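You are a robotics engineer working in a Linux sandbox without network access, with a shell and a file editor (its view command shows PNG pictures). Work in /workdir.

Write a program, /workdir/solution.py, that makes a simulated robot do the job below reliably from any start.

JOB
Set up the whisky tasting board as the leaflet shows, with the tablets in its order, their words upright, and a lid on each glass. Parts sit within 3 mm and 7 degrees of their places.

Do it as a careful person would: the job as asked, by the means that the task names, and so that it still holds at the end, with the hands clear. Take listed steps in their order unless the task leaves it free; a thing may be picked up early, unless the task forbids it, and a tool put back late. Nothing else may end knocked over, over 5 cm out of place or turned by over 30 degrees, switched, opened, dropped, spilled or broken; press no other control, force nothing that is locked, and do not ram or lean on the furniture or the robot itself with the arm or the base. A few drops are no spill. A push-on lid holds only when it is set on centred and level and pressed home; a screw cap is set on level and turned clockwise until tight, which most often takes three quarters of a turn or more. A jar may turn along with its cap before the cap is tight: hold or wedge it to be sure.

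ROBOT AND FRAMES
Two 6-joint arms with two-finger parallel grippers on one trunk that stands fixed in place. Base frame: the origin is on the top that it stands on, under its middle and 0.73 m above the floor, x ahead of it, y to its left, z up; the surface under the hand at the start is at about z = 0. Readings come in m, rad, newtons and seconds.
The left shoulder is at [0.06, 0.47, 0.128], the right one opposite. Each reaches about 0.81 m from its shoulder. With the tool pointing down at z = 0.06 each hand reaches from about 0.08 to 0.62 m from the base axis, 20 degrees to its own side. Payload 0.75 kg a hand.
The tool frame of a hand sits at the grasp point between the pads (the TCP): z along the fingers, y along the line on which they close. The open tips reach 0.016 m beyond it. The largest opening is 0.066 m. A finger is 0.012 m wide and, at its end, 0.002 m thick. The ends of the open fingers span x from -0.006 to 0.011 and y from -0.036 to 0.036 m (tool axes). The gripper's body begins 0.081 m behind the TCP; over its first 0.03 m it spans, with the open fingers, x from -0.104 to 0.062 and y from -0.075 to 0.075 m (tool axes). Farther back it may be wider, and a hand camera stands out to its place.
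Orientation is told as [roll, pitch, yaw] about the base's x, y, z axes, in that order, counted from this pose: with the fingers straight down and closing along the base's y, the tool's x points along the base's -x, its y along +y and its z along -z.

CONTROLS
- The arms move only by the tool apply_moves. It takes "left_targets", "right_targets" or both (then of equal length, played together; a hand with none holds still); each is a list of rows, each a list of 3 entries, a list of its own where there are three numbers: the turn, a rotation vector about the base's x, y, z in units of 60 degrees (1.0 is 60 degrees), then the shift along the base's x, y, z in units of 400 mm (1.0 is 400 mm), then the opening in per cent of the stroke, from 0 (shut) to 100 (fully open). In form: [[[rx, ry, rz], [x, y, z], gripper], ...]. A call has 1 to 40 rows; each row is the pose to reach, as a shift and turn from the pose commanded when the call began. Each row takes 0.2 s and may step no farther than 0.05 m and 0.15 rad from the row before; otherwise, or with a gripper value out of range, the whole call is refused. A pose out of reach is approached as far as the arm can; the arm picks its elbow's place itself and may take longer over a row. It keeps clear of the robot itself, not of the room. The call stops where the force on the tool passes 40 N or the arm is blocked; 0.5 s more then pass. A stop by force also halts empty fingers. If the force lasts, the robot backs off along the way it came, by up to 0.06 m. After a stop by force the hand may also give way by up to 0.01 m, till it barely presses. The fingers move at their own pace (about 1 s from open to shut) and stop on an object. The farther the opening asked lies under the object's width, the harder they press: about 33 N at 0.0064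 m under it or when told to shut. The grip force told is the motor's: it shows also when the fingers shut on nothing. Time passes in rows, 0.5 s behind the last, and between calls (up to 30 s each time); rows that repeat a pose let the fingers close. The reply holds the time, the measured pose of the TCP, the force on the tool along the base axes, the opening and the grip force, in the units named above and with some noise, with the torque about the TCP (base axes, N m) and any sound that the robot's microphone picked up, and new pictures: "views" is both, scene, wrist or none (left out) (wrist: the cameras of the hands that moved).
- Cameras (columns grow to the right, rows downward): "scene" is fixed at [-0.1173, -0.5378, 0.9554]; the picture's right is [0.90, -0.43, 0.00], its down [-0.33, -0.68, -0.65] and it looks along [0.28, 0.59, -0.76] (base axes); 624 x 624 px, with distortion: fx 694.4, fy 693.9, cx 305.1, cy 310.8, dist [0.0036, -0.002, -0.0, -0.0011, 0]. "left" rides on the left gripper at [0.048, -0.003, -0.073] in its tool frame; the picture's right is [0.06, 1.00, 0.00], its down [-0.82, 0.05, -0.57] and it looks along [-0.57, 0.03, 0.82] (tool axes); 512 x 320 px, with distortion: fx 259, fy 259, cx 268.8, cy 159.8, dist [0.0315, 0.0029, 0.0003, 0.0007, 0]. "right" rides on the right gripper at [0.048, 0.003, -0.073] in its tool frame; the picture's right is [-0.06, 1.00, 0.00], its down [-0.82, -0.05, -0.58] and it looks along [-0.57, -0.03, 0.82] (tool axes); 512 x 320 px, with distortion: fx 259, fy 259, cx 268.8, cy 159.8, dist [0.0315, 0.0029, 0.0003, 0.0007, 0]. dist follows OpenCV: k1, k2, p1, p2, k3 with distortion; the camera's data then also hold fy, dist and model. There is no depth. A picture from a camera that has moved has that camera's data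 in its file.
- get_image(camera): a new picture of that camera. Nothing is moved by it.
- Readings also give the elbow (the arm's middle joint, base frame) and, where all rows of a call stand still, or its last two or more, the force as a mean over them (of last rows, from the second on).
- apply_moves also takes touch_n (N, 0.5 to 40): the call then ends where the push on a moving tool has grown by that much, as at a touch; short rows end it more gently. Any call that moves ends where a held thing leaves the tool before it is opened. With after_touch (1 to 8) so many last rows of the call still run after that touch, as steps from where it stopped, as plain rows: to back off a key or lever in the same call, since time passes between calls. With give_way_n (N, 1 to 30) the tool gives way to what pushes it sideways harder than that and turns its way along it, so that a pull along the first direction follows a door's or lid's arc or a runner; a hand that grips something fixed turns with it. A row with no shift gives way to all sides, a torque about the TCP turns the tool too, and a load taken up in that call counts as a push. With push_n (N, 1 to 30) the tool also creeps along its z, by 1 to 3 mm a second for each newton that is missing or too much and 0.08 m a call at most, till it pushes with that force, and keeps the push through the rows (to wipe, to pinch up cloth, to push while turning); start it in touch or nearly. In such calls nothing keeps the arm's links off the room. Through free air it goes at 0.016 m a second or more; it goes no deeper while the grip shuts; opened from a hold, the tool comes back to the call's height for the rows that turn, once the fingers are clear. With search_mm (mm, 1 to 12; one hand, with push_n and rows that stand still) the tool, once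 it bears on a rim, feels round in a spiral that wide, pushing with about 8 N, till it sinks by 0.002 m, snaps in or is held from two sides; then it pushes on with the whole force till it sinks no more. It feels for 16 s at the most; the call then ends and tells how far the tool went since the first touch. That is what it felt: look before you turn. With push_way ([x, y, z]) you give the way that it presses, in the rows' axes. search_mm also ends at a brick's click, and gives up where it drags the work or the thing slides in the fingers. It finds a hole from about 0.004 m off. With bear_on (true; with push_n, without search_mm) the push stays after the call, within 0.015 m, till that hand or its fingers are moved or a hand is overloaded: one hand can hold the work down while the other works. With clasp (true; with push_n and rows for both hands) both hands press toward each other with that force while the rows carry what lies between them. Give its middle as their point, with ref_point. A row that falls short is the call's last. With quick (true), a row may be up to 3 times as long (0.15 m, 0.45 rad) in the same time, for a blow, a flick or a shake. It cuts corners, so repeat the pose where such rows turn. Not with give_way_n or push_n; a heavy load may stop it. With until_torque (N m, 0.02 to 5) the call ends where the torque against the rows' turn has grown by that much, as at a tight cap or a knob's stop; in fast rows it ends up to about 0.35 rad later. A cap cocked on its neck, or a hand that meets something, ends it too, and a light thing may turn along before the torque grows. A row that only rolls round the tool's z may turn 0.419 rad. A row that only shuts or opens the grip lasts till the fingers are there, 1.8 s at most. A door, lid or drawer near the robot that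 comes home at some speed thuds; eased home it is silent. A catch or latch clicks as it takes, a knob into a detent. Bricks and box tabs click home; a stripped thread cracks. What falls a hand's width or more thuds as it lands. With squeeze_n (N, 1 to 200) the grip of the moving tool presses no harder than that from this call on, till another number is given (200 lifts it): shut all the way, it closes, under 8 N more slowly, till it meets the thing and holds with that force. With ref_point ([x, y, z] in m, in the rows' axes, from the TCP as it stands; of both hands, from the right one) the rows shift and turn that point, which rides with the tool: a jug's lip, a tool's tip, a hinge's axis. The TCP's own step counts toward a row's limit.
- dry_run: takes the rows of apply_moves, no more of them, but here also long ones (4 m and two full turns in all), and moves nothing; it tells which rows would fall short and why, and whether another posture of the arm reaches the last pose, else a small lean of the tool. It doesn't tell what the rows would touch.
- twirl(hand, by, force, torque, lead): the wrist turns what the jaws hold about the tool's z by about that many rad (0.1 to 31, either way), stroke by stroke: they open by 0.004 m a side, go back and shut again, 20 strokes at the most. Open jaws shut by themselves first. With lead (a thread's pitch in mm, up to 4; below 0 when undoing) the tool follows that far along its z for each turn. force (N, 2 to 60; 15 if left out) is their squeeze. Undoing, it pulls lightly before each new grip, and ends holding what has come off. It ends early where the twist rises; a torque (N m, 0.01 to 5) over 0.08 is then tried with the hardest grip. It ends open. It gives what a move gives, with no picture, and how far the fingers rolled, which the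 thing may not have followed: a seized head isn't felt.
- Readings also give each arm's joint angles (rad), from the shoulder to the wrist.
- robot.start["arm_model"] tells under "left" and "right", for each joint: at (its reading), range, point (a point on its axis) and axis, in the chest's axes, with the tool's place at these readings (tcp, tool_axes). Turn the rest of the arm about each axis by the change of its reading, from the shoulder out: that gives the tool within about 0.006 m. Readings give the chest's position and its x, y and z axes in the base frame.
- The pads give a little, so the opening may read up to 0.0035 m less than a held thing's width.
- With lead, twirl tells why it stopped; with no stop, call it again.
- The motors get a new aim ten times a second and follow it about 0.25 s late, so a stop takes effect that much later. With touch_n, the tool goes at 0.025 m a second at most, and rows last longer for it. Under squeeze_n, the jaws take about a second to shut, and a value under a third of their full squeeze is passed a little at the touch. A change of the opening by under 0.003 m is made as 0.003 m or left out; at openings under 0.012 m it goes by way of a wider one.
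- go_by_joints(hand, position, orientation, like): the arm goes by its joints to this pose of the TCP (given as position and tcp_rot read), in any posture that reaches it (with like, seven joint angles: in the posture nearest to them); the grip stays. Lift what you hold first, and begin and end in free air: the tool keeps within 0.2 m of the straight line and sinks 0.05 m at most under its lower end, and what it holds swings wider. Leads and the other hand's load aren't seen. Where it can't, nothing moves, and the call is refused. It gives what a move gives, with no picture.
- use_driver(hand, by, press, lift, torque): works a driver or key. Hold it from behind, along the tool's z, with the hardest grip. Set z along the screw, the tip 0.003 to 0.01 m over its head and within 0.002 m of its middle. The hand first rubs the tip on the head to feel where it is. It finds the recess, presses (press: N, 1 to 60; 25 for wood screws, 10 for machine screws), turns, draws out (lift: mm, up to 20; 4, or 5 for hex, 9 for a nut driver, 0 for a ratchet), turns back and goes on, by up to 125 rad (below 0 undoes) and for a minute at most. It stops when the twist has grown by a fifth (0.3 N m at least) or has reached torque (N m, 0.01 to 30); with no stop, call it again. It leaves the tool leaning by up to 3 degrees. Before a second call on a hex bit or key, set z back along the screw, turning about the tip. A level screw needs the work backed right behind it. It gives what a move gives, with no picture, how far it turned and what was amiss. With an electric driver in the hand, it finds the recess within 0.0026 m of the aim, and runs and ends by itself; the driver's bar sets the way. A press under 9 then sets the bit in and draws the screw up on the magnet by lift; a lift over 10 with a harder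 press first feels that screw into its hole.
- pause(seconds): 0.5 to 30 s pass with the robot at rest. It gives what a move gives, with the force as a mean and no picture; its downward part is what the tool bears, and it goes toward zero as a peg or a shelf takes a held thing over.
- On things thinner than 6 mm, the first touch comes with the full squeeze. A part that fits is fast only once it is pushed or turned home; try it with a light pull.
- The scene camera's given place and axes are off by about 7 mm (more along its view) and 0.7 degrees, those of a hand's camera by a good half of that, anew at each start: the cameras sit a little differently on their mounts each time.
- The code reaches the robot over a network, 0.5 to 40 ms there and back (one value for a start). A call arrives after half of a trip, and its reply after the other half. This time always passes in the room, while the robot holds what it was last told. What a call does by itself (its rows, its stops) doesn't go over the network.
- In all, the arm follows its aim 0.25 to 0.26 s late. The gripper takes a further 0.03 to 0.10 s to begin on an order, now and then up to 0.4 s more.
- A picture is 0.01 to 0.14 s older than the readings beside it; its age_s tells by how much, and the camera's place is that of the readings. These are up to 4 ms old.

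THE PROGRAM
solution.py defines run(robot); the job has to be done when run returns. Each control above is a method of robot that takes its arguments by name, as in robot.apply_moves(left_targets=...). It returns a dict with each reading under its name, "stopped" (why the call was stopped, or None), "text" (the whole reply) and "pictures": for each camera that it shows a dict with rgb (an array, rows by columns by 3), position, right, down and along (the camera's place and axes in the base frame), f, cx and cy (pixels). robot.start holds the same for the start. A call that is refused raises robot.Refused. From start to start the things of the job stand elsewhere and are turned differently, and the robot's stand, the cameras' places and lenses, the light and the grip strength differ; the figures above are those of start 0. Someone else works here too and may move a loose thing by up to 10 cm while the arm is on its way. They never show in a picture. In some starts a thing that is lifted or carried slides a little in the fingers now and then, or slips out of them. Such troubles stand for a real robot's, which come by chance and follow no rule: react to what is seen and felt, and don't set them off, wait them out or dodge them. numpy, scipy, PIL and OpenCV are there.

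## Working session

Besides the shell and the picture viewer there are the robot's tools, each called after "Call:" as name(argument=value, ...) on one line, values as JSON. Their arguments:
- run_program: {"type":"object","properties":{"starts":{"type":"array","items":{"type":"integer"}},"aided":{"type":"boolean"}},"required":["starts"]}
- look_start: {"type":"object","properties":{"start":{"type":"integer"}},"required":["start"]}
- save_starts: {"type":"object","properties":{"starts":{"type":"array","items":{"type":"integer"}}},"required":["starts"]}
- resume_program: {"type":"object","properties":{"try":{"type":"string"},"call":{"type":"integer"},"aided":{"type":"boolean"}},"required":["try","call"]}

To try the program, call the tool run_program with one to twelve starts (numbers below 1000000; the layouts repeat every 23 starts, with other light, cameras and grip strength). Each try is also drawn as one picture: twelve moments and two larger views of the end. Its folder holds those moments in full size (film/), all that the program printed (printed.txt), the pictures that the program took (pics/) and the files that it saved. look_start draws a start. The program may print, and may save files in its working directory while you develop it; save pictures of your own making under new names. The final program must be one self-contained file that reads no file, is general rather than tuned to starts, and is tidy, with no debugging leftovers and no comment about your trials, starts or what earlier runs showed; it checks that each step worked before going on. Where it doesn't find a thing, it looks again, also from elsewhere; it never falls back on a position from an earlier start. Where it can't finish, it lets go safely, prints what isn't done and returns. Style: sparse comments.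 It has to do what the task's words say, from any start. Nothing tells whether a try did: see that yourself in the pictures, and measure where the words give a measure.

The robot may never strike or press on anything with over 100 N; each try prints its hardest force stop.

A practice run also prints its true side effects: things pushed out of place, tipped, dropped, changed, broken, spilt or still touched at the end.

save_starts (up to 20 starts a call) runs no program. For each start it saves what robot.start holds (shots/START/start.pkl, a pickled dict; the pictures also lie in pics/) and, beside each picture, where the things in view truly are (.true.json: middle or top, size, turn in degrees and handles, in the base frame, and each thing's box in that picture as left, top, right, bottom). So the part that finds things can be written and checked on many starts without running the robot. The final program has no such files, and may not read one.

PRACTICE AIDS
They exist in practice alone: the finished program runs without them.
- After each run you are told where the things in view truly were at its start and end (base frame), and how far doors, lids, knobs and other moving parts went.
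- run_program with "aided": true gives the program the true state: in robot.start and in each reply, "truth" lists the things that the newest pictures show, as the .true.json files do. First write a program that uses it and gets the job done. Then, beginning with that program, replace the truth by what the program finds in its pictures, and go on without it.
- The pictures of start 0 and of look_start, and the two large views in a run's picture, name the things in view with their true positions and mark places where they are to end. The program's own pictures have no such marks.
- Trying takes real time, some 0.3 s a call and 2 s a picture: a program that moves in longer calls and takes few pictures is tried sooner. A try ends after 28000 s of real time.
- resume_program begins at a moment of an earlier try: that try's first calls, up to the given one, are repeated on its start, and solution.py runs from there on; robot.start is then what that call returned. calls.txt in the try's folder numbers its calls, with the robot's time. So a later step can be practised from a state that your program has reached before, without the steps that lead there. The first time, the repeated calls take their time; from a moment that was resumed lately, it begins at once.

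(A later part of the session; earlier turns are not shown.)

```bash
cd /workdir && cat src/e_shapes.py src/f_calib.py
```

```text
# ---------------------------------------------------------------- the things, in mm

BOARD_TOP = 24
STATIONS = (-125, -45, 35)
GLASS_ROW, SLOT_ROW, JUG_SPOT = 18, -40, 122


def board_outline():
    outline = Outline()

    def border(x, y, half_x, half_y, step, side):
        for way, long, short in ((X, half_y, half_x), (Y, half_x, half_y)):
            for out in (way, -way):
                middle, run = np.array([x, y, BOARD_TOP]) + out * short, np.cross(Z, out) * (long - 2)
                outline.straight([(0, -1), (0, 0), (-1, 0)], middle - run, middle + run, out * side, Z,
                                 max(2, int(2 * long / step)), kind=FALL, inner=True)

    border(0, 0, 170, 56, 6, 1)
    for x, y, radius in [(x, GLASS_ROW, 27.5) for x in STATIONS] + [(JUG_SPOT, 0, 26.5)]:
        outline.sweep([(0, -1), (0, 0), (-1, 0)], (circle(radius, BOARD_TOP, 40) + [x, y, 0]) * MM,
                      -circle(1, 0, 40), Z, kind=FALL, inner=True)
    for x in STATIONS:
        border(x, SLOT_ROW, 22.8, 3.8, 3.5, -1)
    return outline


def fingers_outline(width):
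    outline = Outline()
    for corners in finger_outlines(width):
        for ends, count in zip(([0, 1], [1, 2], [2, 3]), (24, 6, 24)):
            outline.tube(corners[ends] / MM, 0, count)
    return outline


BOARD_OUTLINE = board_outline()


def ring(radius, z):
    return circle(radius, z, 40)[np.r_[:40, 0]]


def ball_ring(radius, z, size, count=8):
    return np.c_[circle(radius, z, count), np.full(count, size)] * MM


class Kind:
    """What the parts of one sort share. A part's origin is the middle of its underside.

    It is held at the height waist, where it is width wide, with the fingers closing along one of closings.
    It repeats itself after a turn by heading, and sinks by depth into its place.
    """
    heading = None
    closings = np.arange(0, 360, 15) * DEG
    depth = 6 * MM


BOWL = [(13, 47), (22, 55), (27.9, 76), (23.6, 100), (20.8, 123)]


class Glass(Kind):
    name = "glass"
    height, waist, width, opening, squeeze = 125 * MM, 76 * MM, 56 * MM, 66 * MM, 12
    body = outline = Outline().tube(ring(20.2, 124.6), 0, 60, DARK_LINE).flank(BOWL, 20, ANY_LINE)
    side_outline = Outline().flank(BOWL, 20).tube([(0, 0, 10), (0, 0, 36)], 2.2, 8).tube(ring(26, 1), 0, 30)
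    lying = frame(turn(1, 88.5 * DEG), (-0.062, 0, 0.026))
    solids = [Solid(np.eye(4), 0, 0.1, 0.028), Solid(np.eye(4), 0.1, 0.125, 0.0235)]
    balls = np.vstack([beads((0, 0, 76, 29), (0, 0, 106, 26), 2), beads((0, 0, 15, 8), (0, 0, 45, 16), 2), ball_ring(22, 4, 4, 12)])


class Lid(Kind):
    name = "lid"
    height, waist, width, opening, squeeze = 25 * MM, 18.5 * MM, 16 * MM, 34 * MM, 20
    depth = 5 * MM
    body = outline = (Outline().rims([(17, 5), (24, 5), (24, 8), (8, 8)], 48).flank([(8, 10), (8, 22)], 5)
                      .rims([(8, 20), (8, 23.5), (6.5, 25), (0, 25)], 20))
    solids = [Solid(np.eye(4), 0, 0.008, 0.024), Solid(np.eye(4), 0, 0.025, 0.008)]
    balls = np.vstack([ball_ring(21, 6, 4, 12), ball_ring(13, 4, 4, 6)])


JUG_LIP = [(22 * np.cos(a), 22 * np.sin(a)) for a in np.radians(np.arange(-120, 121, 30))]
JUG_LIP = np.c_[[(-28, 0), (-26, -4.5), (-19, -12.5)] + JUG_LIP + [(-19, 12.5), (-26, 4.5), (-28, 0)], np.full(15, 67.3)]
JUG_HANDLE = [(26, 0, 62.5), (33, 0, 63.5), (39, 0, 58.5), (41.5, 0, 50), (39, 0, 41), (30, 0, 31)]


class Jug(Kind):
    name = "jug"
    height, waist, width, opening, squeeze = 68 * MM, 30 * MM, 50 * MM, 64 * MM, 20
    closings = np.add.outer([90, 270], np.arange(-36, 37, 12)).ravel() * DEG
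    heading = 2 * np.pi
    body = Outline().tube(ring(22, 67.3), 0, 40).flank([(25, 3), (25, 32)], 6)
    outline = (Outline().tube(JUG_LIP, 0, 60).flank([(25, 3), (25, 32)], 8).flank([(24.6, 36), (21.5, 53)], 4)
               .rims([(0, 0), (24, 0), (25, 1.5), (25, 30)], 30).tube(JUG_HANDLE, 3.2, 14))
    solids = [Solid(np.eye(4), 0, 0.068, 0.025), Solid(shift([0.0085, 0, 0]), 0.025, 0.068, 0.005, (0.0315, 0))]
    balls = np.vstack([ball_ring(20, 5, 5, 12), beads((0, 0, 26, 26), (0, 0, 50, 28), 2), beads((33, 0, 38, 10), (36, 0, 58, 10), 2)])


def tablet_outline(bottom):
    """The edges of a tablet that stands this deep in a slot."""
    outline, bevel = Outline(), 0.6

    def section(a, b):
        corners = [(a, -b + bevel), (a, b - bevel), (a - bevel, b), (-a + bevel, b)]
        corners += [(-x, -y) for x, y in corners]
        return corners + corners[:2]

    outline.straight(section(22, 3), (0, 0, bottom + 2), (0, 0, 42), X, Y, 14)
    outline.straight(section(3, 22)[:6 if bottom else None], (-20, 0, 22), (20, 0, 22), Y, Z, 16)
    outline.straight(section(22, 22)[:6 if bottom else None], (0, -1.5, 22), (0, 1.5, 22), X, Z, 2)
    return outline


class Tablet(Kind):
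    name = "tablet"
    height, waist, width, opening, squeeze = 44 * MM, 31 * MM, 44 * MM, 54 * MM, 20
    closings = np.array([0, np.pi])
    depth = 14 * MM
    heading = np.pi
    outline = tablet_outline(0)
    standing = tablet_outline(12)
    solids = [Solid(np.eye(4), 0, 0.044, 0, (0.022, 0.003))]
    balls = np.vstack([beads((-18, 0, z, 4), (18, 0, z, 4), 5) for z in (4, 22)])


LEAN = frame(turn(0, 63 * DEG))
LEAFLET = Outline()
for ends in ([(-205, 0, 0), (205, 0, 0)], [(-210, 5, 0), (-210, 292, 0)], [(210, 5, 0), (210, 292, 0)]):
    LEAFLET.tube(carry(LEAN, np.array(ends, float)), 0, 40)
LEAFLET_SOLIDS = [Solid(LEAN @ shift([0, 0.1485, 0]), -0.05, 0.001, 0, (0.21, 0.1485)), block((-0.21, 0.11, 0), (0.21, 0.2, 0.2))]
LEAFLET_TABLETS = np.array([(-76, 61.5, 0), (-47.5, 57.5, 0), (-18.5, 52.5, 0)]) * MM


# ---------------------------------------------------------------- calibration

# Joint offsets, camera mount and seat of an arm: how far each may be off.
ARM_PLAY = np.r_[[3 * DEG] * 6, [0.5 * DEG] * 3, [4 * MM] * 3, [0.6 * DEG] * 2, 1e-6, 6 * MM, 6 * MM, 2 * MM]
MODEL_NOISE = np.diag(np.repeat([0.03 * DEG, 0.15 * MM], 3) ** 2)

Sighting = namedtuple("Sighting", "arm joints seen root")


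def sighting(view, found):
    """Where a fit about the camera puts a thing in the camera's frame, and how surely."""
    root = np.linalg.cholesky(inverse(inverse(found.weight + 100 * np.eye(6)) + MODEL_NOISE)).T
    return Sighting(view.arm, view.joints, inverse(view.pose) @ found.pose, root)


def sight_board(view, guesses, roughly):
    """Fits the board in one view. Roughly placed cameras are first turned till the outline matches."""
    fits = []
    for guess in guesses:
        if roughly:
            angles = np.arange(-8, 8.1) * DEG
            turns = grid(angles, angles, np.arange(-6, 7, 2) * DEG, [0], [0], [0])
            moves = view.pose @ twist(turns) @ inverse(view.pose)
            guess = moves[match(BOARD_OUTLINE, guess, moves, [view], 2, 120)[0].argmax()] @ guess
        spreads = (5, 4, 3, 2, 1.5, 1, 1) if roughly else (3, 2, 1.5, 1, 1)
        fits.append(fit(BOARD_OUTLINE, guess, [view], (4, 4, 4, 15, 15, 15), view.pose, spreads))
    best = max(range(len(fits)), key=lambda i: fits[i].support * fits[i].count)
    found = fits[best]
    return (best, sighting(view, found)) if found.support > 0.75 and found.count > 120 else (None, None)


def sight_fingers(views):
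    """Fits the open fingers in the mean of several views, in which all else blurs away."""
    view = copy.copy(views[0])
    view.image = np.mean([v.image for v in views], 0)
    view.free, view.maps = np.ones_like(view.free), {}
    outline = fingers_outline(np.mean([v.width for v in views]))
    offsets = np.arange(-10, 10.1) * MM
    moves = view.tool @ shift(grid(offsets, offsets, offsets[::2])) @ inverse(view.tool)
    guess = moves[match(outline, view.tool, moves, [view], 2)[0].argmax()] @ view.tool
    found = fit(outline, guess, [view], (0.7, 0.7, 0.7, 5, 5, 5), view.pose, (5, 4, 3, 2, 1.5, 1, 1))
    note("fingers", view.arm.name, found.support, found.count)
    return sighting(view, found) if found.support > 0.7 else None


def calibrate(arms, board, sightings, fingers):
    """Finds the arms' errors from sightings of the board; returns the board's pose and each sighting's misfit."""
    groups = [[s for s in sightings if s.arm is arm] for arm in arms]
    tables = [[np.array(column) for column in list(zip(*group))[1:]] for group in groups]

    def adopt(x):
        for arm, errors in zip(arms, x[3:].reshape(len(arms), -1) * ARM_PLAY):
            arm.offsets, arm.mount = errors[:6], arm.given_mount @ twist(errors[6:12])
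            arm.seat = shift(arm.shoulder) @ twist(errors[12:]) @ shift(-arm.shoulder)
        return board @ upright(0.01 * x[0], 0.01 * x[1], 0, 0.03 * x[2])

    def misfits(x):
        back, parts = inverse(adopt(x)), [np.zeros((0, 6))]
        for arm, table in zip(arms, tables):
            if table:
                joints, seen, roots = table
                parts.append(np.einsum("nij,nj->ni", roots, untwist(seen @ back @ arm.true_pose(joints) @ arm.mount)))
        return np.vstack(parts)

    def residuals(x):
        misfit = misfits(x)
        size = norm(misfit, axis=1, keepdims=True) + 1e-9
        tips = [0.5 * s.root @ untwist(s.seen @ s.arm.mount) for s in fingers if s]
        return np.concatenate([(misfit * np.sqrt(6 * (np.hypot(size, 3) - 3)) / size).ravel(), *tips, x[3:]])

    x = least_squares(residuals, np.zeros(3 + len(arms) * len(ARM_PLAY)), max_nfev=40).x
    sizes = dict(zip(map(id, sum(groups, [])), norm(misfits(x), axis=1)))
    return adopt(x), np.array([sizes[id(s)] for s in sightings])


# ---------------------------------------------------------------- maps of the table

CELL = 3 * MM
MAP_X, MAP_Y = np.arange(-0.06, 0.78, CELL), np.arange(-0.62, 0.72, CELL)
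MAP_XY = grid(MAP_X, MAP_Y).reshape(len(MAP_X), len(MAP_Y), 2)


def hues(colours):
    """Red and blue against green, on a log scale."""
    return np.log((colours[..., ::2] + 6) / (colours[..., 1:2] + 6))


def colours_at(view, points, steepness=0.0):
    """The colours that a view shows at the points, and where it shows them at least so steeply."""
    seen = carry(np.float32(inverse(view.pose)), np.float32(points))
    uv = view.pixels(seen)
    shown = view.shows(uv) & (seen[..., 2] > 0.02) & (view.pose[2, 3] - points[..., 2] > steepness * norm(seen, axis=-1))
    return sample(view.image, uv), shown


def vote(views, height, test):
    """For each cell at this height, the share of the views in which its colour passes the test, and their number."""
    points = np.dstack([MAP_XY, np.full(MAP_XY.shape[:2], height)])
    votes, counts = np.zeros((2,) + points.shape[:2], np.float32)
    for view in views:
        colours, shown = colours_at(view, points, 0.55)
        votes += shown * test(view, colours)
        counts += shown
    return votes / (counts + 0.5), counts


def peaks(scores, spacing, count):
    """The highest cells of a map that lie at least so far apart."""
    scores, found = scores.copy(), []
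    for _ in range(count):
        found.append(np.unravel_index(scores.argmax(), scores.shape))
        scores[norm(MAP_XY - MAP_XY[found[-1]], axis=-1) < spacing] = -np.inf
    return found


def is_wood(view, colours):
    red, blue = np.moveaxis(hues(colours), -1, 0)
    return (red > 0.17) & (red < 0.5) & (blue < -0.3) & (colours[..., 0] > 70)


def place_oblong(shares, half, margin, yaws):
    """Where a map is high within an oblong and low in a margin round it: the score and the yaw for each cell."""
    reach = int(norm(np.add(half, margin)) / CELL) + 1
    ticks = np.arange(-reach, reach + 1) * CELL
    scores = []
    for yaw in yaws:
        along, across = abs(grid(ticks, ticks) @ turn(2, yaw)[:2, :2]).T.reshape(2, len(ticks), -1)
        inside = (along < half[0]) & (across < half[1])
        around = (along < half[0] + margin) & (across < half[1] + margin) & ~inside
        scores.append(cv2.filter2D(shares, -1, inside / inside.sum() - around / around.sum()))
    return np.max(scores, 0), yaws[np.argmax(scores, 0)]


def guess_board(views):
    """The pose of the wooden oblong of the board's size, both ways round."""
    scores, yaws = place_oblong(vote(views, BOARD_TOP * MM, is_wood)[0], (0.17, 0.056), 0.03, np.arange(0, 180, 4) * DEG)
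    cell = peaks(scores, 0, 1)[0]
    note("board guess", scores[cell], MAP_XY[cell], yaws[cell])
    return [upright(*MAP_XY[cell], 0, yaws[cell] + flip) for flip in (0, np.pi)]
```

```bash
cd /workdir && cat src/g_scene.py src/h_motion.py
```

```text
# ---------------------------------------------------------------- finding things

TINTS = {"yellow": (0.1, -1), "red": (1, 0.05), "blue": (-0.2, 1)}
NEUTRAL_HUE = np.array([0.08, -0.25])
RESTING_PLAY = (0.2, 0.2, 6, 4, 4, 1.5)
RACK_FLOOR = 5 * MM


def learn_table(views):
    """Takes the commonest hue that each camera sees before the robot for the table's."""
    points = grid(np.arange(0.1, 0.5, 0.01), np.arange(-0.2, 0.5, 0.01), [0])[None]
    for arm in {view.arm for view in views}:
        seen = [colours_at(view, points, 0.55) for view in views if view.arm is arm]
        arm.table_hue = np.median(hues(np.vstack([colours[shown] for colours, shown in seen])), 0)


def is_table(view, colours):
    return norm(hues(colours) - view.arm.table_hue, axis=-1) < 0.13


def is_paper(view, colours):
    red, blue = np.moveaxis(hues(colours) - view.arm.table_hue, -1, 0)
    return (blue > 0.08) & (red < 0.25) & (colours[..., 1] > 110)


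def has_tint(colours, tint):
    cast = hues(colours) - NEUTRAL_HUE
    return (cast @ unit(np.array(TINTS[tint])) > np.maximum(0.22, 0.92 * norm(cast, axis=-1))) & (colours.max(-1) > 45)


def steep_views(views, point, count=8):
    """The views that show a point best: from above and from near."""
    merits = []
    for view in views:
        seen = carry(inverse(view.pose), point[None])
        steepness = (view.pose[2, 3] - point[2]) / norm(seen)
        merits.append((seen[0, 2] > 0.02 and steepness > 0.55 and view.shows(view.pixels(seen))[0]) * steepness ** 2 / norm(seen))
    return [views[i] for i in np.argsort(merits)[::-1][:count] if merits[i] > 0]


def scan(outline, poses, views, area, tolerance=2):
    """For each cell of an area, how well the outline matches there in the best of the poses, and which that is."""
    scores, picks = np.zeros(area.shape), np.zeros(area.shape, int)
    height = carry(poses[0], outline.seen_from(inverse(poses[0])[:3, 2])[0])[:, 2].mean()
    for i, j in grid(range(0, area.shape[0], 14), range(0, area.shape[1], 14)):
        tile = np.s_[i:i + 14, j:j + 14]
        cells = MAP_XY[tile][area[tile]]
        if len(cells):
            middle = cells.mean(0)
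            moves = shift(np.c_[cells - middle, np.zeros(len(cells))])
            near = steep_views(views, np.r_[middle, height])
            results = [match(outline, upright(*middle) @ pose, moves, near, tolerance) for pose in poses]
            results = np.array([total / (sight + 0.15 * len(near) + 0.3) for total, sight in results])
            scores[tile][area[tile]], picks[tile][area[tile]] = results.max(0), results.argmax(0)
    return scores, picks


def headings(count, span=2 * np.pi):
    return [upright(0, 0, 0, yaw) for yaw in np.arange(count) * span / count]


def settle_fit(outline, pose, views, play=RESTING_PLAY):
    """Fits a thing that rests on something level."""
    middle = carry(pose, outline.seen_from(inverse(pose)[:3, 2])[0]).mean(0)
    return fit(outline, pose, steep_views(views, middle), play, shift(middle), (3, 2, 1.5, 1, 1))


def find_upright(kind, views, area, count):
    """Poses of round things that stand on the table."""
    scores, _ = scan(kind.body, [np.eye(4)], views, area)
    poses = []
    for cell in peaks(scores, 0.04, count):
        pose = upright(*MAP_XY[cell])
        if kind.heading:
            near, nudges = steep_views(views, pose[:3, 3] + Z * kind.height), shift(grid(*[[-CELL, 0, CELL]] * 2, [0]))
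            pose = max((pose @ T for T in headings(36)), key=lambda T: match(kind.outline, T, nudges, near, 2)[0].max())
        found = settle_fit(kind.outline, pose, views)
        note("found?", kind.name, MAP_XY[cell] / MM, scores[cell], found.support)
        if scores[cell] > 0.41 and found.support > 0.5:
            poses.append(found.pose)
    return poses


def find_lying(kind, views, area, count):
    """Poses of things that lie on their side."""
    rests = [T @ kind.lying for T in headings(36)]
    scores, picks = scan(kind.side_outline, rests, views, area)
    fits = []
    for cell in peaks(scores, 0.03, count + 3):
        fits.append(settle_fit(kind.side_outline, upright(*MAP_XY[cell]) @ rests[picks[cell]], views))
        note("lying?", kind.name, MAP_XY[cell] / MM, picks[cell], scores[cell], fits[-1].support)
    return [found.pose for found in sorted(fits, key=lambda found: -found.support)[:count] if found.support > 0.5]


def find_racked(tint, views, area):
    """The pose of the tablet of this tint, found by its top edge."""
    shares, _ = vote(views, RACK_FLOOR + Tablet.height, lambda view, colours: has_tint(colours, tint))
    scores, yaws = place_oblong(shares, (0.022, 0.004), 0.012, np.arange(0, 180, 6) * DEG)
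    for cell in peaks(scores * area, 0.03, 2):
        found = settle_fit(Tablet.standing, upright(*MAP_XY[cell], RACK_FLOOR, yaws[cell]), views)
        note("tablet?", tint, MAP_XY[cell] / MM, scores[cell], found.support)
        if scores[cell] > 0.15 and found.support > 0.65:
            return [found.pose]
    return []


def find_leaflets(views, table):
    """Poses of the leaning sheets, found by their lower edges."""
    paper = vote(views, 0.0, is_paper)[0] - table
    ticks, yaws, scores = np.arange(-85, 86) * CELL, np.arange(-130, -49, 2) * DEG, []
    for yaw in yaws:
        along, back = (grid(ticks, ticks) @ turn(2, yaw)[:2, :2]).T.reshape(2, len(ticks), -1)
        inside = (abs(along) < 0.21) & (back > 0) & (back < 0.025)
        around = (abs(along) < 0.24) & (back > -0.015) & (back < 0.025) & ~inside
        scores.append(cv2.filter2D(paper, -1, inside / inside.sum() - around / around.sum()))
    scores, yaws = np.max(scores, 0), yaws[np.argmax(scores, 0)]
    guesses = [upright(*MAP_XY[cell], 0, yaws[cell]) for cell in peaks(scores, 0.38, 3) if scores[cell] > 0.65]
    return [fit(LEAFLET, T, views, (0.2, 0.2, 3, 8, 8, 1), spreads=(6, 4, 3, 2, 1.5, 1)).pose for T in guesses]


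def read_order(leaflet, views):
    """The tints of the tablets in the leaflet's picture of the finished board, or None."""
    points = carry(leaflet @ LEAN, LEAFLET_TABLETS[:, None] + grid(*[np.arange(-2, 3) * MM] * 2, [0]))
    seen = [colours for colours, shown in (colours_at(view, points, -1) for view in views) if shown.all()]
    if not seen:
        return None
    casts = hues(np.median(seen, (0, 2))) - NEUTRAL_HUE
    agreement = {order: min(unit(cast) @ unit(np.array(TINTS[tint])) * min(norm(cast) / 0.25, 1) for cast, tint in zip(casts, order))
                 for order in permutations(TINTS)}
    order = max(agreement, key=agreement.get)
    note("order", order, agreement[order], casts.ravel())
    return order if agreement[order] > 0.6 else None


def find_obstacles(views, area):
    """Stacks of boxes round whatever hides the table in an area, up to where the table shows past it."""
    _, labels = cv2.connectedComponents(cv2.morphologyEx(np.uint8(area), cv2.MORPH_OPEN, np.ones((3, 3))))
    solids = []
    for label in range(1, labels.max() + 1):
        cells = MAP_XY[labels == label]
        for height in (0.04, 0.07, 0.11, 0.15, 0.2):
            middle, size, angle = cv2.minAreaRect(np.float32(cells))
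            solids.append(Solid(upright(*middle, 0, angle * DEG), 0, height + 0.005, CELL, np.array(size) / 2))
            note("obstacle", np.array(middle) / MM, np.array(size) / MM, height)
            seen = [(view, *colours_at(view, np.c_[cells, np.full(len(cells), height)][None])) for view in views]
            cells = cells[~np.any([shown & is_table(view, colours) for view, colours, shown in seen], 0)[0]]
            if len(cells) < 8:
                break
    return solids


# ---------------------------------------------------------------- what is where

TRUNK = [Solid(np.eye(4), 0, 0.9, 0.035), Solid(np.eye(4), 0, 0.07, 0.052)]
UNKNOWN = [block((-1, -1, 0), (1, 1, 0.14)), block((0.51, -1, 0), (1, 1, 0.27))]


class Thing:
    def __init__(self, kind, pose, tint=None):
        self.kind, self.pose, self.tint = kind, pose, tint
        self.name = "%s %s" % (tint, kind.name) if tint else kind.name

    def solids(self):
        return [solid.moved(self.pose) for solid in self.kind.solids]


class Scene:
    """The table with its walls, what stands on it for good, and the things of the job."""

    def __init__(self):
        self.back, self.left = 0.63, 0.57
        self.fixed, self.things, self.board = UNKNOWN, [], None

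    def standing(self, without=()):
        board = [] if self.board is None else [Solid(self.board, 0, BOARD_TOP * MM, 0, (0.17, 0.056))]
        return TRUNK + self.fixed + board + [solid for thing in self.things if thing not in without for solid in thing.solids()]

    def solids(self, without=()):
        solids = self.standing(without) + [block((-1, -1, -0.2), (1, 1, 0))]
        for inset, low, high in ((0.03, 0, 2), (0, 0.27, 0.35)):
            solids += [block((self.back + inset, -1, low), (2, 1, high)), block((-1, self.left + inset, low), (1, 2, high))]
        return solids

    def free(self, margin, more=(), without=()):
        """The cells of the table that lie so far from all that stands on it."""
        points = np.dstack([MAP_XY, np.full(MAP_XY.shape[:2], 0.01)]).reshape(-1, 3)
        area = (points[:, 0] < self.back - margin) & (points[:, 1] < self.left - margin)
        for solid in self.standing(without) + list(more):
            area &= solid.distance(points) > margin
        return area.reshape(MAP_XY.shape[:2])


# ---------------------------------------------------------------- moving and looking round

CRUISE = 0.19


class Hands:
    """Moves both arms through the known scene."""

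    def __init__(self, robot):
        self.arms = [Arm(robot, name) for name in ("left", "right")]
        self.lens = {arm: View(arm, robot.start["pictures"][arm.name]) for arm in self.arms}
        self.scene = Scene()
        self.rng = np.random.default_rng(0)

    def other(self, arm):
        return self.arms[arm is self.arms[0]]

    def space(self, arm, opening=None, load=None, without=()):
        solids = self.scene.solids(without) + self.other(arm).base
        return Space(arm, solids, arm.opening if opening is None else opening, load)

    def park(self, arm):
        side = np.sign(arm.shoulder[1])
        spot = np.array([arm.shoulder[0] + 0.27, arm.shoulder[1] - side * 0.04, 0.29, 0, 0, 0])
        if norm(arm.state[:3] - spot[:3]) > 0.05:
            self.go(arm, spot)

    def go(self, arm, state, load=None, without=()):
        other = self.other(arm)
        if abs(other.state[1]) < 0.3 and abs(state[1] - arm.shoulder[1]) > 0.1:
            self.park(other)
        for _ in range(3):
            space = self.space(arm, load=load, without=without)
            space.solids += other.solids()
            way = space.route(arm.state, state, CRUISE if load is None else 0, steady=load is not None)
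            if way is None:
                raise Trouble("no free way for the %s arm" % arm.name)
            if not arm.follow(*way, 35 * MM if load is None else 22 * MM):
                return
            if load is not None:
                break
        raise Trouble("the %s arm was stopped on its way" % arm.name)

    def vantages(self, arm, targets, heights):
        """Free states round the targets, and how well the camera sees each target from them."""
        count = 3000
        low, high = targets.min(0) - 0.15, targets.max(0) + 0.15
        states = self.rng.uniform([*low[:2], heights[0], -2.6, -45 * DEG, 0], [*high[:2], heights[1], 2.6, 30 * DEG, 0], (count, 6))
        out = states[:, :2] - arm.shoulder[:2]
        states[:, 3] += np.arctan2(out[:, 1], out[:, 0])
        states = states[self.space(arm, FULL_OPENING).room(states) > 30 * MM]
        cameras = tool_pose(states) @ arm.mount
        seen = carry(inverse(cameras), targets)
        steep = (cameras[:, 2, 3:] - targets[:, 2]) / norm(seen, axis=-1)
        shown = self.lens[arm].shows(self.lens[arm].pixels(seen)) & (seen[..., 2] > 0.05)
        return states, shown * np.clip((steep - 0.55) / 0.3, 0, 1)

    def tour(self, arm, states):
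        views, states = [], list(states)
        arm.opening = FULL_OPENING
        while states:
            nearest = np.argmin([norm((s - arm.state) * STRIDE) for s in states])
            try:
                self.go(arm, states.pop(nearest))
                views.append(arm.look())
            except Trouble as trouble:
                note("tour", trouble)
                continue
        return views

    def look_over(self, arm, targets, count, heights=(0.2, 0.33)):
        """Takes views that between them show all targets from above."""
        states, quality = self.vantages(arm, targets, heights)
        need, chosen = np.ones(len(targets)), []
        for _ in range(min(count, len(states))):
            gain = quality @ need
            for i in chosen:
                gain *= np.clip(norm((states - states[i]) * STRIDE, axis=1) / 0.1, 0, 1)
            chosen.append(gain.argmax())
            need *= 1 - 0.7 * quality[chosen[-1]]
        return self.tour(arm, states[chosen])

    def look_at_board(self, arm, board, count):
        """Takes views of the board from postures that differ as much as they can."""
        targets = carry(board, BOARD_OUTLINE.creases[::4, :3])
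        states, quality = self.vantages(arm, targets, (0.17, 0.32))
        states = states[np.argsort(-np.minimum(3 * quality, 1).mean(1))[:50]]
        joints = arm.joints_for(tool_pose(states)) * [2, 2, 2, 1, 1.5, 0.5]
        chosen = [0]
        while len(chosen) < min(count, len(states)):
            chosen.append(np.min([norm(joints - joints[i], axis=1) for i in chosen], 0).argmax())
        return self.tour(arm, states[chosen])

    def look_round(self):
        views = []
        for arm, span, count in zip(self.arms[::-1], ((-0.27, 0.1), (0.0, 0.6)), (7, 12)):
            targets = grid(np.arange(0.02, 0.6, 0.03), np.arange(*span, 0.03), [0, 0.125])
            views += self.look_over(arm, targets, count)
        return views
```

```bash
cd /workdir && cat src/i_plan.py src/j_work.py; cat dev/build.py dev/wrap.py dev/lib.py dev/show.py dev/joints.py dev/fake.py
```

```text
# ---------------------------------------------------------------- choosing grips

PAD = np.array([3.2, 0, 8]) * MM
PITCHES = np.array([0, 10, -10, 20, -20, 30, -30, 40, -40, 48, -48]) * DEG
HOVER = 45 * MM

Plan = namedtuple("Plan", "cost arm grip goal")


def backed(tools, distance):
    return tools @ shift([0, 0, -distance])


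def raised(poses, height):
    return shift([0, 0, height]) @ poses


def load_of(kind, grip):
    return np.c_[carry(grip, kind.balls[:, :3]), kind.balls[:, 3]]


def turned_alike(kind, pose):
    """The poses in which a thing looks as it does in this one."""
    return pose @ np.array(headings(round(2 * np.pi / (kind.heading or 15 * DEG))))


def grips_of(kind, pose):
    """Poses of a thing in the tool's frame for each way to take it with the fingers closing level."""
    lines = (pose[:3, :3] @ turn(2, kind.closings))[..., 0]
    lines = lines[abs(lines[:, 2]) < 0.12]
    angles = grid(np.arctan2(lines[:, 1], lines[:, 0]) - np.pi / 2, PITCHES, [0])
    tools = tool_pose(np.c_[np.tile(carry(pose, Z[None] * kind.waist), (len(angles), 1)), angles]) @ shift(-PAD)
    grips = inverse(tools) @ pose
    spare = ball_gaps(kind.solids, carry(inverse(grips), hand_balls(kind.opening)[:, :3]), hand_balls(kind.opening)[:, 3])
    return grips[spare > 0]


def stance_costs(space, tools, lift):
    """How awkward it is to work at these tool poses; infinite where there is no room."""
    costs = np.full(len(tools), np.inf)
    states = space.arm.state_of(tools)
    room = space.room(states)
    ok = np.flatnonzero((room > 1.5 * MM) & (abs(states[:, 4]) < 52 * DEG) & (abs(states[:, 5]) < 20 * DEG))
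    if len(ok):
        around = np.stack([backed(tools[ok], HOVER), backed(tools[ok], HOVER / 2), raised(tools[ok], lift)])
        room = np.minimum(room[ok], space.room(space.arm.state_of(around)).min(0) - 2 * MM)
        joints = space.arm.joints_for(tools[ok])
        costs[ok] = np.where(room > 1.5 * MM, 14 * MM / np.clip(room, MM, 14 * MM) - 1, np.inf)
        costs[ok] += (states[ok, 4] / (35 * DEG)) ** 2 + 0.2 * (joints[:, 5] / (150 * DEG)) ** 2 + np.maximum(joints[:, 1] / (20 * DEG) - 1.5, 0) ** 2
    return costs


def plan_moves(spaces, kind, pose, goals):
    """The ways to bring a thing from its pose to one of the goals with one grip, the best first."""
    plans = []
    grips = grips_of(kind, pose)
    for space in spaces:
        takes = stance_costs(space, pose @ inverse(grips), kind.depth + 20 * MM)
        usable = np.flatnonzero(np.isfinite(takes))
        if len(usable):
            tools = goals[None] @ inverse(grips[usable])[:, None]
            _, first, index = np.unique(tools.round(3).reshape(-1, 16) + 0.0, return_index=True, return_inverse=True, axis=0)
            puts = stance_costs(space, tools.reshape(-1, 4, 4)[first], kind.depth + 20 * MM)[index].reshape(tools.shape[:2])
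            swing = space.arm.state_of(tools)[..., 3] - space.arm.state_of(pose @ inverse(grips[usable]))[:, None, 3]
            costs = takes[usable, None] + puts + 0.1 * abs(swing)
            plans += [Plan(costs[i, j], space.arm, grips[usable[i]], goals[j]) for i, j in enumerate(costs.argmin(1))]
    return sorted((plan for plan in plans if np.isfinite(plan.cost)), key=lambda plan: plan.cost)


# ---------------------------------------------------------------- the job

Place = namedtuple("Place", "pose mouth")


def corners_of(solid):
    rim = circle(solid.radius, 0, 12)[:, None] + grid(*[(-h, h) for h in solid.half], (solid.low, solid.high))
    return carry(solid.pose, rim.reshape(-1, 3))


class Work(Hands):
    def survey(self):
        views = self.look_round()
        guesses = guess_board(views)
        results = [sight_board(view, guesses, True) for view in views]
        flips = [flip for flip, _ in results]
        flip = int(flips.count(1) > flips.count(0))
        sightings = [seen for way, seen in results if way == flip]
        for arm in self.arms:
            more = self.look_at_board(arm, guesses[flip], 7)
            sightings += [sight_board(view, [guesses[flip]], True)[1] for view in more]
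            views += more
        fingers = [sight_fingers([view for view in views if view.arm is arm]) for arm in self.arms]
        board, _ = calibrate(self.arms, guesses[flip], [s for s in sightings if s], fingers)
        for view in views:
            view.place()
        sightings = [sight_board(view, [board], False)[1] for view in views]
        board, misfits = calibrate(self.arms, board, [s for s in sightings if s], fingers)
        note("misfits", len(misfits), np.percentile(misfits, [50, 90, 100]))
        for view in views:
            view.place()
        learn_table(views)
        scene = self.scene
        table, counts = vote(views, 0.0, is_table)
        scene.board = board
        scene.back, scene.left = MAP_X[(table > 0.5).sum(1) > 10].max(), MAP_Y[(table > 0.5).sum(0) > 30].max()
        leaflets = find_leaflets(views, table)
        self.order = next(filter(None, (read_order(leaflet, views) for leaflet in leaflets)))
        scene.fixed = [solid.moved(leaflet) for leaflet in leaflets for solid in LEAFLET_SOLIDS]
        bases = [solid for arm in self.arms for solid in arm.base]
        area = scene.free(8 * MM, bases) & (counts > 1)
        scene.things += [Thing(Tablet, pose, tint) for tint in TINTS for pose in find_racked(tint, views, area)]
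        scene.fixed += [Solid(thing.pose, -RACK_FLOOR, 0.01, 0, (0.036, 0.016)) for thing in scene.things]
        for kind, count in ((Glass, 3), (Lid, 3), (Jug, 1)):
            scene.things += [Thing(kind, pose) for pose in find_upright(kind, views, area, count)]
        count = 3 - sum(thing.kind is Glass for thing in scene.things)
        if count:
            scene.things += [Thing(Glass, pose) for pose in find_lying(Glass, views, scene.free(15 * MM, bases) & (counts > 3), count)]
        before = (MAP_XY[..., 0] > 0.03) & (MAP_XY[..., 0] < min(leaflet[0, 3] for leaflet in leaflets))
        scene.fixed += find_obstacles(views, scene.free(12 * MM, bases) & (counts > 1) & (table < 0.3) & before)
        note("STATE", dump(self))

    def refit(self, thing, view):
        outline = Tablet.standing if thing.kind is Tablet else thing.kind.outline if tilt_of(thing.pose) < 0.5 else thing.kind.side_outline
        middle = shift(carry(thing.pose, Z[None] * thing.kind.waist)[0])
        found = fit(outline, thing.pose, [view], (0.3, 0.3, 3, 3, 3, 1), middle, (8, 6, 4, 3, 2, 1.5))
        note("refit", thing.name, found.support, found.count, delta(thing.pose, found.pose), mark(view, outline, found.pose))
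        return found

    def in_hand(self, thing, view, grip):
        found = fit(thing.kind.outline, view.tool @ grip, [view], (1, 3, 2, 3, 1, 3), view.tool @ shift(PAD), (10, 7, 5, 4, 3, 2))
        note("in hand", thing.name, found.support, found.count, delta(view.tool @ grip, found.pose), mark(view, thing.kind.outline, found.pose))
        return inverse(view.tool) @ found.pose

    def board_seen(self, view, near):
        for thing in self.scene.things:
            view.hide(np.vstack([corners_of(solid) for solid in thing.solids()]), 3)
        board = self.scene.board
        found = fit(BOARD_OUTLINE, board, [view], (0.2, 0.2, 0.7, 2, 2, 0.7), shift(near[:3, 3]), (6, 4, 3, 2, 1.5, 1))
        note("board", found.support, found.count, delta(near, found.pose @ inverse(board) @ near), mark(view, BOARD_OUTLINE, found.pose))
        return found.pose @ inverse(board) @ near

    def lower(self, arm, grip, goal, heights, turning):
        """Brings what is held down through heights over its goal, keeping it over the goal."""
        for height in heights:
            now = arm.pose @ grip
            error = goal[:3, 3] - now[:3, 3]
            rotation = Rotation.from_matrix(goal[:3, :3] @ now[:3, :3].T).as_rotvec()
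            arm.nudge(np.r_[0.7 * error[:2], min(error[2] + height, -0.5 * MM)], now[:3, 3], turning * rotation)
            note("  lower", height / MM, delta(goal, arm.pose @ grip), arm.force)

    def take(self, thing, plan):
        arm, kind = plan.arm, thing.kind
        arm.opening = kind.opening
        self.go(arm, arm.state_of(backed(thing.pose @ inverse(plan.grip), HOVER)))
        thing.pose = self.refit(thing, arm.look()).pose
        tool = thing.pose @ inverse(plan.grip)
        arm.slide(backed(tool, 12 * MM))
        note("  near", delta(tool, arm.pose))
        for back in (8, 4, 0):
            now = arm.pose
            arm.nudge(0.8 * (backed(tool, back * MM) - now)[:3, 3], now[:3, 3])
            note("  near", delta(tool, arm.pose))
        thing.pose = self.refit(thing, arm.look()).pose
        arm.grip(0, squeeze_n=kind.squeeze)
        note("gripped", arm.width / MM, arm.reply[arm.name + "_grip_force"], delta(tool, arm.pose))
        grip = self.in_hand(thing, arm.look(), inverse(arm.pose) @ thing.pose)
        arm.slide(raised(arm.pose, kind.depth + 20 * MM))
        return self.in_hand(thing, arm.look(), grip)

    def put(self, thing, plan, grip):
        arm, kind, goal = plan.arm, thing.kind, plan.goal
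        self.go(arm, arm.state_of(raised(goal, kind.depth + 20 * MM) @ inverse(grip)), load_of(kind, grip), [thing])
        for heights, turning in (([16, 13, 10], 0.7), ([7, 5, 3, 2], 0)):
            view = arm.look()
            grip = self.in_hand(thing, view, grip)
            thing.pose = view.tool @ grip
            if kind is Lid:
                glass = min((t for t in self.scene.things if t.kind is Glass), key=lambda t: gap(t.pose, goal))
                view.hide(np.vstack([corners_of(solid) for solid in thing.solids()]), 3)
                aim = shift(carry(self.refit(glass, view).pose, Z[None] * 0.12)[0] - goal[:3, 3]) @ goal
            else:
                aim = self.board_seen(view, goal)
            self.lower(arm, grip, aim, kind.depth + np.array(heights) * MM, turning)
        self.in_hand(thing, arm.look(), grip)
        stalls = 0
        for _ in range(16):
            now = arm.pose @ grip
            arm.nudge(np.r_[0.4 * (aim - now)[:2, 3] * (stalls == 0), -2.5 * MM], now[:3, 3])
            note("  down", delta(aim, arm.pose @ grip), arm.force)
            stalls = stalls + 1 if (now - arm.pose @ grip)[2, 3] < 0.8 * MM else 0
            if stalls == 3:
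                break
        view = arm.look()
        thing.pose = view.tool @ self.in_hand(thing, view, grip)
        arm.grip(kind.opening)
        note("released", delta(aim, arm.pose @ grip))
        arm.slide(backed(arm.pose, HOVER))
        thing.pose = self.refit(thing, arm.look()).pose
        note("PLACED", thing.name, delta(goal, thing.pose))

    def bring(self, things, goal):
        options = []
        for thing in things:
            spaces = [self.space(arm, thing.kind.opening, without=[thing]) for arm in self.arms]
            options += [(plan.cost, thing, plan) for plan in plan_moves(spaces, thing.kind, thing.pose, turned_alike(thing.kind, goal))[:1]]
        _, thing, plan = min(options, key=lambda option: option[0])
        note("BRING", thing.name, plan.arm.name, plan.cost)
        self.put(thing, plan, self.take(thing, plan))
        return thing

    def set_up(self):
        board, things = self.scene.board, self.scene.things
        for x, tint in zip(STATIONS, self.order):
            self.bring([t for t in things if t.tint == tint], board @ upright(x * MM, SLOT_ROW * MM, BOARD_TOP * MM - Tablet.depth))
        for kind, z in ((Glass, 0.018), (Lid, 0.138)):
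            left = [t for t in things if t.kind is kind]
            for x in STATIONS[::1 if board[1, 0] > 0 else -1]:
                left.remove(self.bring(left, board @ upright(x * MM, GLASS_ROW * MM, z)))
        self.bring([t for t in things if t.kind is Jug], board @ upright(JUG_SPOT * MM, 0, 0.018))
        for arm in self.arms:
            self.park(arm)


def run(robot):
    work = Work(robot)
    work.survey()
    work.set_up()
"""build.py [final] | build.py exp FILE : writes solution.py"""
import sys,glob,re,json
src=sorted(glob.glob('/workdir/src/*.py'))
s=''.join(open(f).read() for f in src)
if sys.argv[1:2]==['final']:
    s=re.sub(r'(?m)^ *note\(.*\n','',s)
else:
    if sys.argv[1:2]==['exp']:
        T={}
        for k in range(23):
            d={}
            for c in('scene','left','right'):
                for t in json.load(open(f'/workdir/shots/{k}/pics/000_{c}.true.json'))['things']: d[t['name'],tuple(t['centre'])]={a:t[a] for a in('name','centre','size','yaw','tilt','foot_top_z')}
            T[k]=list(d.values())
        s+='\nTRUTH=%r\n'%T+''.join(open(f).read() for f in sys.argv[2:])
    s+=open('/workdir/dev/wrap.py').read()
compile(s,'solution.py','exec')
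open('/workdir/solution.py','w').write(s);print(len(s.splitlines()),'lines')


# ---- development wrapper
import pickle as _pickle, traceback as _tb
_notes=[]
class _Rec:
    def __init__(s,r): s._r=r; s.start=r.start; s.Refused=r.Refused; s.log=[('start',{},dict(r.start))]
    def __getattr__(s,n):
        f=getattr(s._r,n)
        def g(**k):
            try: o=f(**k)
            except s.Refused as e:
                s.log.append((n,k,{'refused':str(e)})); raise
            s.log.append((n,k,dict(o)))
            if 'truth' in o: s.truth=o['truth']
            return o
        return g
_rec=None
def note(*a):
    with np.printoptions(precision=2,suppress=True,linewidth=200):
        _notes.append('%d '%(len(_rec.log)-1 if _rec else 0)+' '.join('%.2f'%x if isinstance(x,float) else str(x) for x in a))
_marks=[];_states=[]
def delta(A,B):
    """world-axis rotation (deg) and shift (mm) from A to B"""
    return np.r_[Rotation.from_matrix(B[:3,:3]@A[:3,:3].T).as_rotvec()/DEG,(B-A)[:3,3]/MM].round(1)
def mark(view,outline,pose):
    T=inverse(view.pose)@pose;uv=view.pixels(carry(T,outline.seen_from(inverse(T)[:3,3])[0]))
    _marks.append((len(_rec.log)-1 if _rec else 0,view.arm.name,uv[view.shows(uv)].astype(np.float32),pose));return ''
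def dump(w):
    _states.append(({a.name:(a.offsets,a.mount,a.seat) for a in w.arms},w.scene.board));return ' '.join('%s%s'%(t.name,(t.pose[:3,3]/MM).round().astype(int)) for t in w.scene.things)
_run=run
def run(robot):
    global _rec
    _rec=_Rec(robot)
    try: _run(_rec)
    except Exception:
        _notes.append(_tb.format_exc()); raise
    finally:
        open('notes.txt','w').write('\n'.join(_notes)+'\n')
        for n,k,o in _rec.log:
            o.pop('text',None)
            if 'pictures' in o: o['pictures']={c:{a:(cv2.imencode('.png',b)[1] if a=='rgb' else b) for a,b in p.items()} for c,p in o['pictures'].items()}
        _pickle.dump(_rec.log,open('log.pkl','wb'));_pickle.dump((_marks,_states),open('marks.pkl','wb'))
import glob,pickle,sys,os,json,time
sys.path.insert(0,'/workdir/tmp')
from mo import montage
def note(*a):
    with np.printoptions(precision=2,suppress=True,linewidth=200): print(*['%.2f'%x if isinstance(x,float) else x for x in a])
for _f in sorted(glob.glob('/workdir/src/*.py')): exec(compile(open(_f).read(),_f,'exec'))
np.set_printoptions(precision=2,suppress=True,linewidth=200)
class Still:
    def __init__(s,start): s.start=start
def load(run):
    L=pickle.load(open(glob.glob(f'/workdir/runs/{run}*/log.pkl')[0] if not os.path.exists(f'/workdir/runs/{run}/log.pkl') else f'/workdir/runs/{run}/log.pkl','rb'))
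    for n,k,o in L:
        for p in o.get('pictures',{}).values():
            if p['rgb'].ndim<3: p['rgb']=cv2.imdecode(p['rgb'],1)
    return L
def shot(s): return pickle.load(open(f'/workdir/shots/{s}/start.pkl','rb'))
def truth(s):
    T={}
    for c in('scene','left','right'):
        for t in json.load(open(f'/workdir/shots/{s%23}/pics/000_{c}.true.json'))['things']: T[t['name'],tuple(t['centre'])]=t
    return list(T.values())
def views_of(L):
    R=Still(L[0][2]);A={h:Arm(R,h) for h in('left','right')};V=[]
    for i,(n,k,o) in enumerate(L):
        if n=='apply_moves':
            for h,p in o.get('pictures',{}).items():
                if h in A: A[h].read(o);v=View(A[h],p);v.i=i;v.o=o;V.append(v)
    return A,V
def bgr(v,gain=1): return np.clip(v.image[...,::-1]*gain,0,255).astype(np.uint8).copy()
def draw(im,v,outline,pose,k=1,col=(255,0,255),camera=None,off=(0,0)):
    T=inverse(v.pose if camera is None else camera)@pose;P,M,K=outline.seen_from(inverse(T)[:3,3]);uv=v.pixels(carry(T,P));ok=v.shows(uv)
    for u in uv[ok]: cv2.circle(im,tuple((((u-off+.5)*k-.5)*16).astype(int)),12,col,-1,cv2.LINE_AA,4)
    return im
def crop(v,outline,pose,size=400,gain=1.3,camera=None,both=False):
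    T=inverse(v.pose if camera is None else camera)@pose;uv=v.pixels(carry(T,outline.seen_from(inverse(T)[:3,3])[0]));uv=np.clip(uv,0,v.size);c=(uv.min(0)+uv.max(0))/2;R=np.ptp(uv,axis=0).max()*.6+4;k=size/2/R;off=c-R
    im=cv2.warpAffine(bgr(v,gain),np.array([[k,0,k*(.5-off[0])-.5],[0,k,k*(.5-off[1])-.5]]),(size,size),flags=cv2.INTER_CUBIC);raw=im.copy()
    draw(im,v,outline,pose,k,camera=camera,off=off);cv2.putText(im,str(getattr(v,'i','')),(3,14),0,.5,(0,255,255));return np.hstack([raw,im]) if both else im
def survey(k):
    A,V=views_of(load(f'010_start{k}'));B,c=pickle.load(open('/workdir/tmp/cal.pkl','rb'))[k]
    for h,a in A.items(): a.offsets,a.mount,a.seat=c[h]
    for v in V: v.place()
    return A,V,B
SURVEYS=(25,26,28,31,32,36,37,38,40,44)
def calibrated(run,k,upto=10**9):
    A,V=views_of(load(run));arms=list(A.values());b=[t for t in truth(k) if t['name']=='tasting board'][0];TB=upright(*b['centre'][:2],0,b['yaw']*DEG)
    W=[v for v in V if v.width>.06 and v.i<upto];S=[s for s in[sight_board(v,[TB],True)[1] for v in W] if s]
    F=[sight_fingers([v for v in W if v.arm is a]) for a in arms];B,m=calibrate(arms,TB,S,F)
    for v in V: v.place();v.maps={}
    return A,V,B
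def plane(views,T,us,vs,med=True):
    P=carry(T,grid(vs,us,[0])[:,[1,0,2]]).reshape(len(vs),len(us),3);C=[]
    for v in views:
        c,ok=colours_at(v,P,-1);C.append(np.where(ok[...,None],c,np.nan))
    return np.nan_to_num(np.nanmedian(C,0))[...,::-1].astype(np.uint8).copy()
import warnings;warnings.simplefilter('ignore')
"""show.py RUN [-s scale] [-c cols] [-z x0,y0,x1,y1] [-r] calls... : pictures with the fitted outlines"""
import sys,pickle,cv2,numpy as np,argparse
sys.path.insert(0,'/workdir/tmp');from mo import montage
p=argparse.ArgumentParser();p.add_argument('run');p.add_argument('calls',type=int,nargs='+');p.add_argument('-s',type=float,default=1.2);p.add_argument('-c',type=int,default=3);p.add_argument('-z');p.add_argument('-r',action='store_true');p.add_argument('-g',type=float,default=1.25)
a=p.parse_args();L=pickle.load(open(f'/workdir/runs/{a.run}/log.pkl','rb'));M=pickle.load(open(f'/workdir/runs/{a.run}/marks.pkl','rb'))[0];ims=[]
z=list(map(int,a.z.split(','))) if a.z else [0,0,512,320]
for c in a.calls:
    for h,pic in L[c][2].get('pictures',{}).items():
        im=np.clip(cv2.imdecode(pic['rgb'],1)[...,::-1]*a.g,0,255).astype(np.uint8)[z[1]:z[3],z[0]:z[2]];im=cv2.resize(im,None,fx=a.s,fy=a.s,interpolation=cv2.INTER_CUBIC)
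        for k,(i,n,uv,_) in enumerate([m for m in M if m[0]==c and m[1]==h and not a.r]):
            for u in uv: cv2.circle(im,tuple((((u-z[:2]+.5)*a.s-.5)*16).astype(int)),16,[(255,0,255),(255,255,0),(0,255,0),(0,0,255)][k%4],-1,cv2.LINE_AA,4)
        cv2.putText(im,str(c),(3,14),0,.5,(0,255,255));ims.append(im)
montage(ims,'/workdir/tmp/a.png',a.c)
# (commanded joints, measured joints) after every call of a run
def joint_log(run):
    L=load(run);R=Still(L[0][2]);A={h:Arm(R,h) for h in('left','right')};out={h:[] for h in A}
    for i,(n,k,o) in enumerate(L):
        if n!='apply_moves' or 'refused' in o: continue
        for h,a in A.items():
            if h+'_targets' in k:
                rows=k[h+'_targets'];q0=a.joints;c0=a.command
                C=[frame(Rotation.from_rotvec(np.array(r)*60*DEG).as_matrix()@c0[:3,:3],c0[:3,3]+np.array(p)*.4) for r,p,g in rows]
                a.read(o);a.command=a.forward(a.joints) if o['stopped'] else C[-1]
                out[h].append(dict(i=i,q0=q0,q=a.joints,c=a.solve(a.command),c0=a.solve(c0),path=a.solve(np.array(C)),n=len(rows),f=a.force,w=a.width,stop=bool(o['stopped']),arm=a))
    return out
def scatter(series,size=(600,330),title=''):
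    im=np.full((size[1],size[0],3),255,np.uint8);P=np.vstack([np.c_[x,y] for x,y,_ in series if len(x)]);lo,hi=np.percentile(P,[0,100],axis=0);lo[1],hi[1]=np.percentile(P[:,1],[1,99]);m=(hi-lo)*.08+1e-9;lo-=m;hi+=m
    f=lambda p:(int((p[0]-lo[0])/(hi[0]-lo[0])*size[0]),int((hi[1]-p[1])/(hi[1]-lo[1])*size[1]))
    for ax in(0,1):
        st=10**np.floor(np.log10((hi-lo)[ax]/3));st*=(5 if (hi-lo)[ax]/st>20 else 2 if (hi-lo)[ax]/st>10 else 1)
        for t in np.arange(np.ceil(lo[ax]/st),hi[ax]/st)*st:
            a,b=lo.copy(),hi.copy();a[ax]=b[ax]=t;cv2.line(im,f(a),f(b),(215,)*3);cv2.putText(im,'%g'%round(t,4),(f(a)[0]+2,f(a)[1]-3),0,.38,(0,0,0))
    for x,y,c in series:
        for p in zip(x,y): cv2.circle(im,f(p),2,c,-1)
    cv2.putText(im,title,(40,14),0,.5,(0,0,0));cv2.rectangle(im,(0,0),(size[0]-1,size[1]-1),0);return im
# kinematic stand-in for quick syntax checks
exec(open('/workdir/dev/lib.py').read())
class Fake:
    class Refused(Exception): pass
    def __init__(s,k):
        s.start=shot(k);s.start['truth']=truth(k);s.cur=dict(s.start);s.n=0;s.rows=0
    def apply_moves(s,**k):
        s.n+=1
        for h in('left','right'):
            if h+'_targets' in k:
                r,p,g=k[h+'_targets'][-1];s.rows+=len(k[h+'_targets'])
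                s.cur[h+'_position']=np.array(s.cur[h+'_position'])+np.array(p)*.4
                s.cur[h+'_tcp_rot']=(Rotation.from_rotvec(np.array(r)*60*DEG)*Rotation.from_euler('xyz',s.cur[h+'_tcp_rot'])).as_euler('xyz')
        return dict(s.cur,stopped=None)
```

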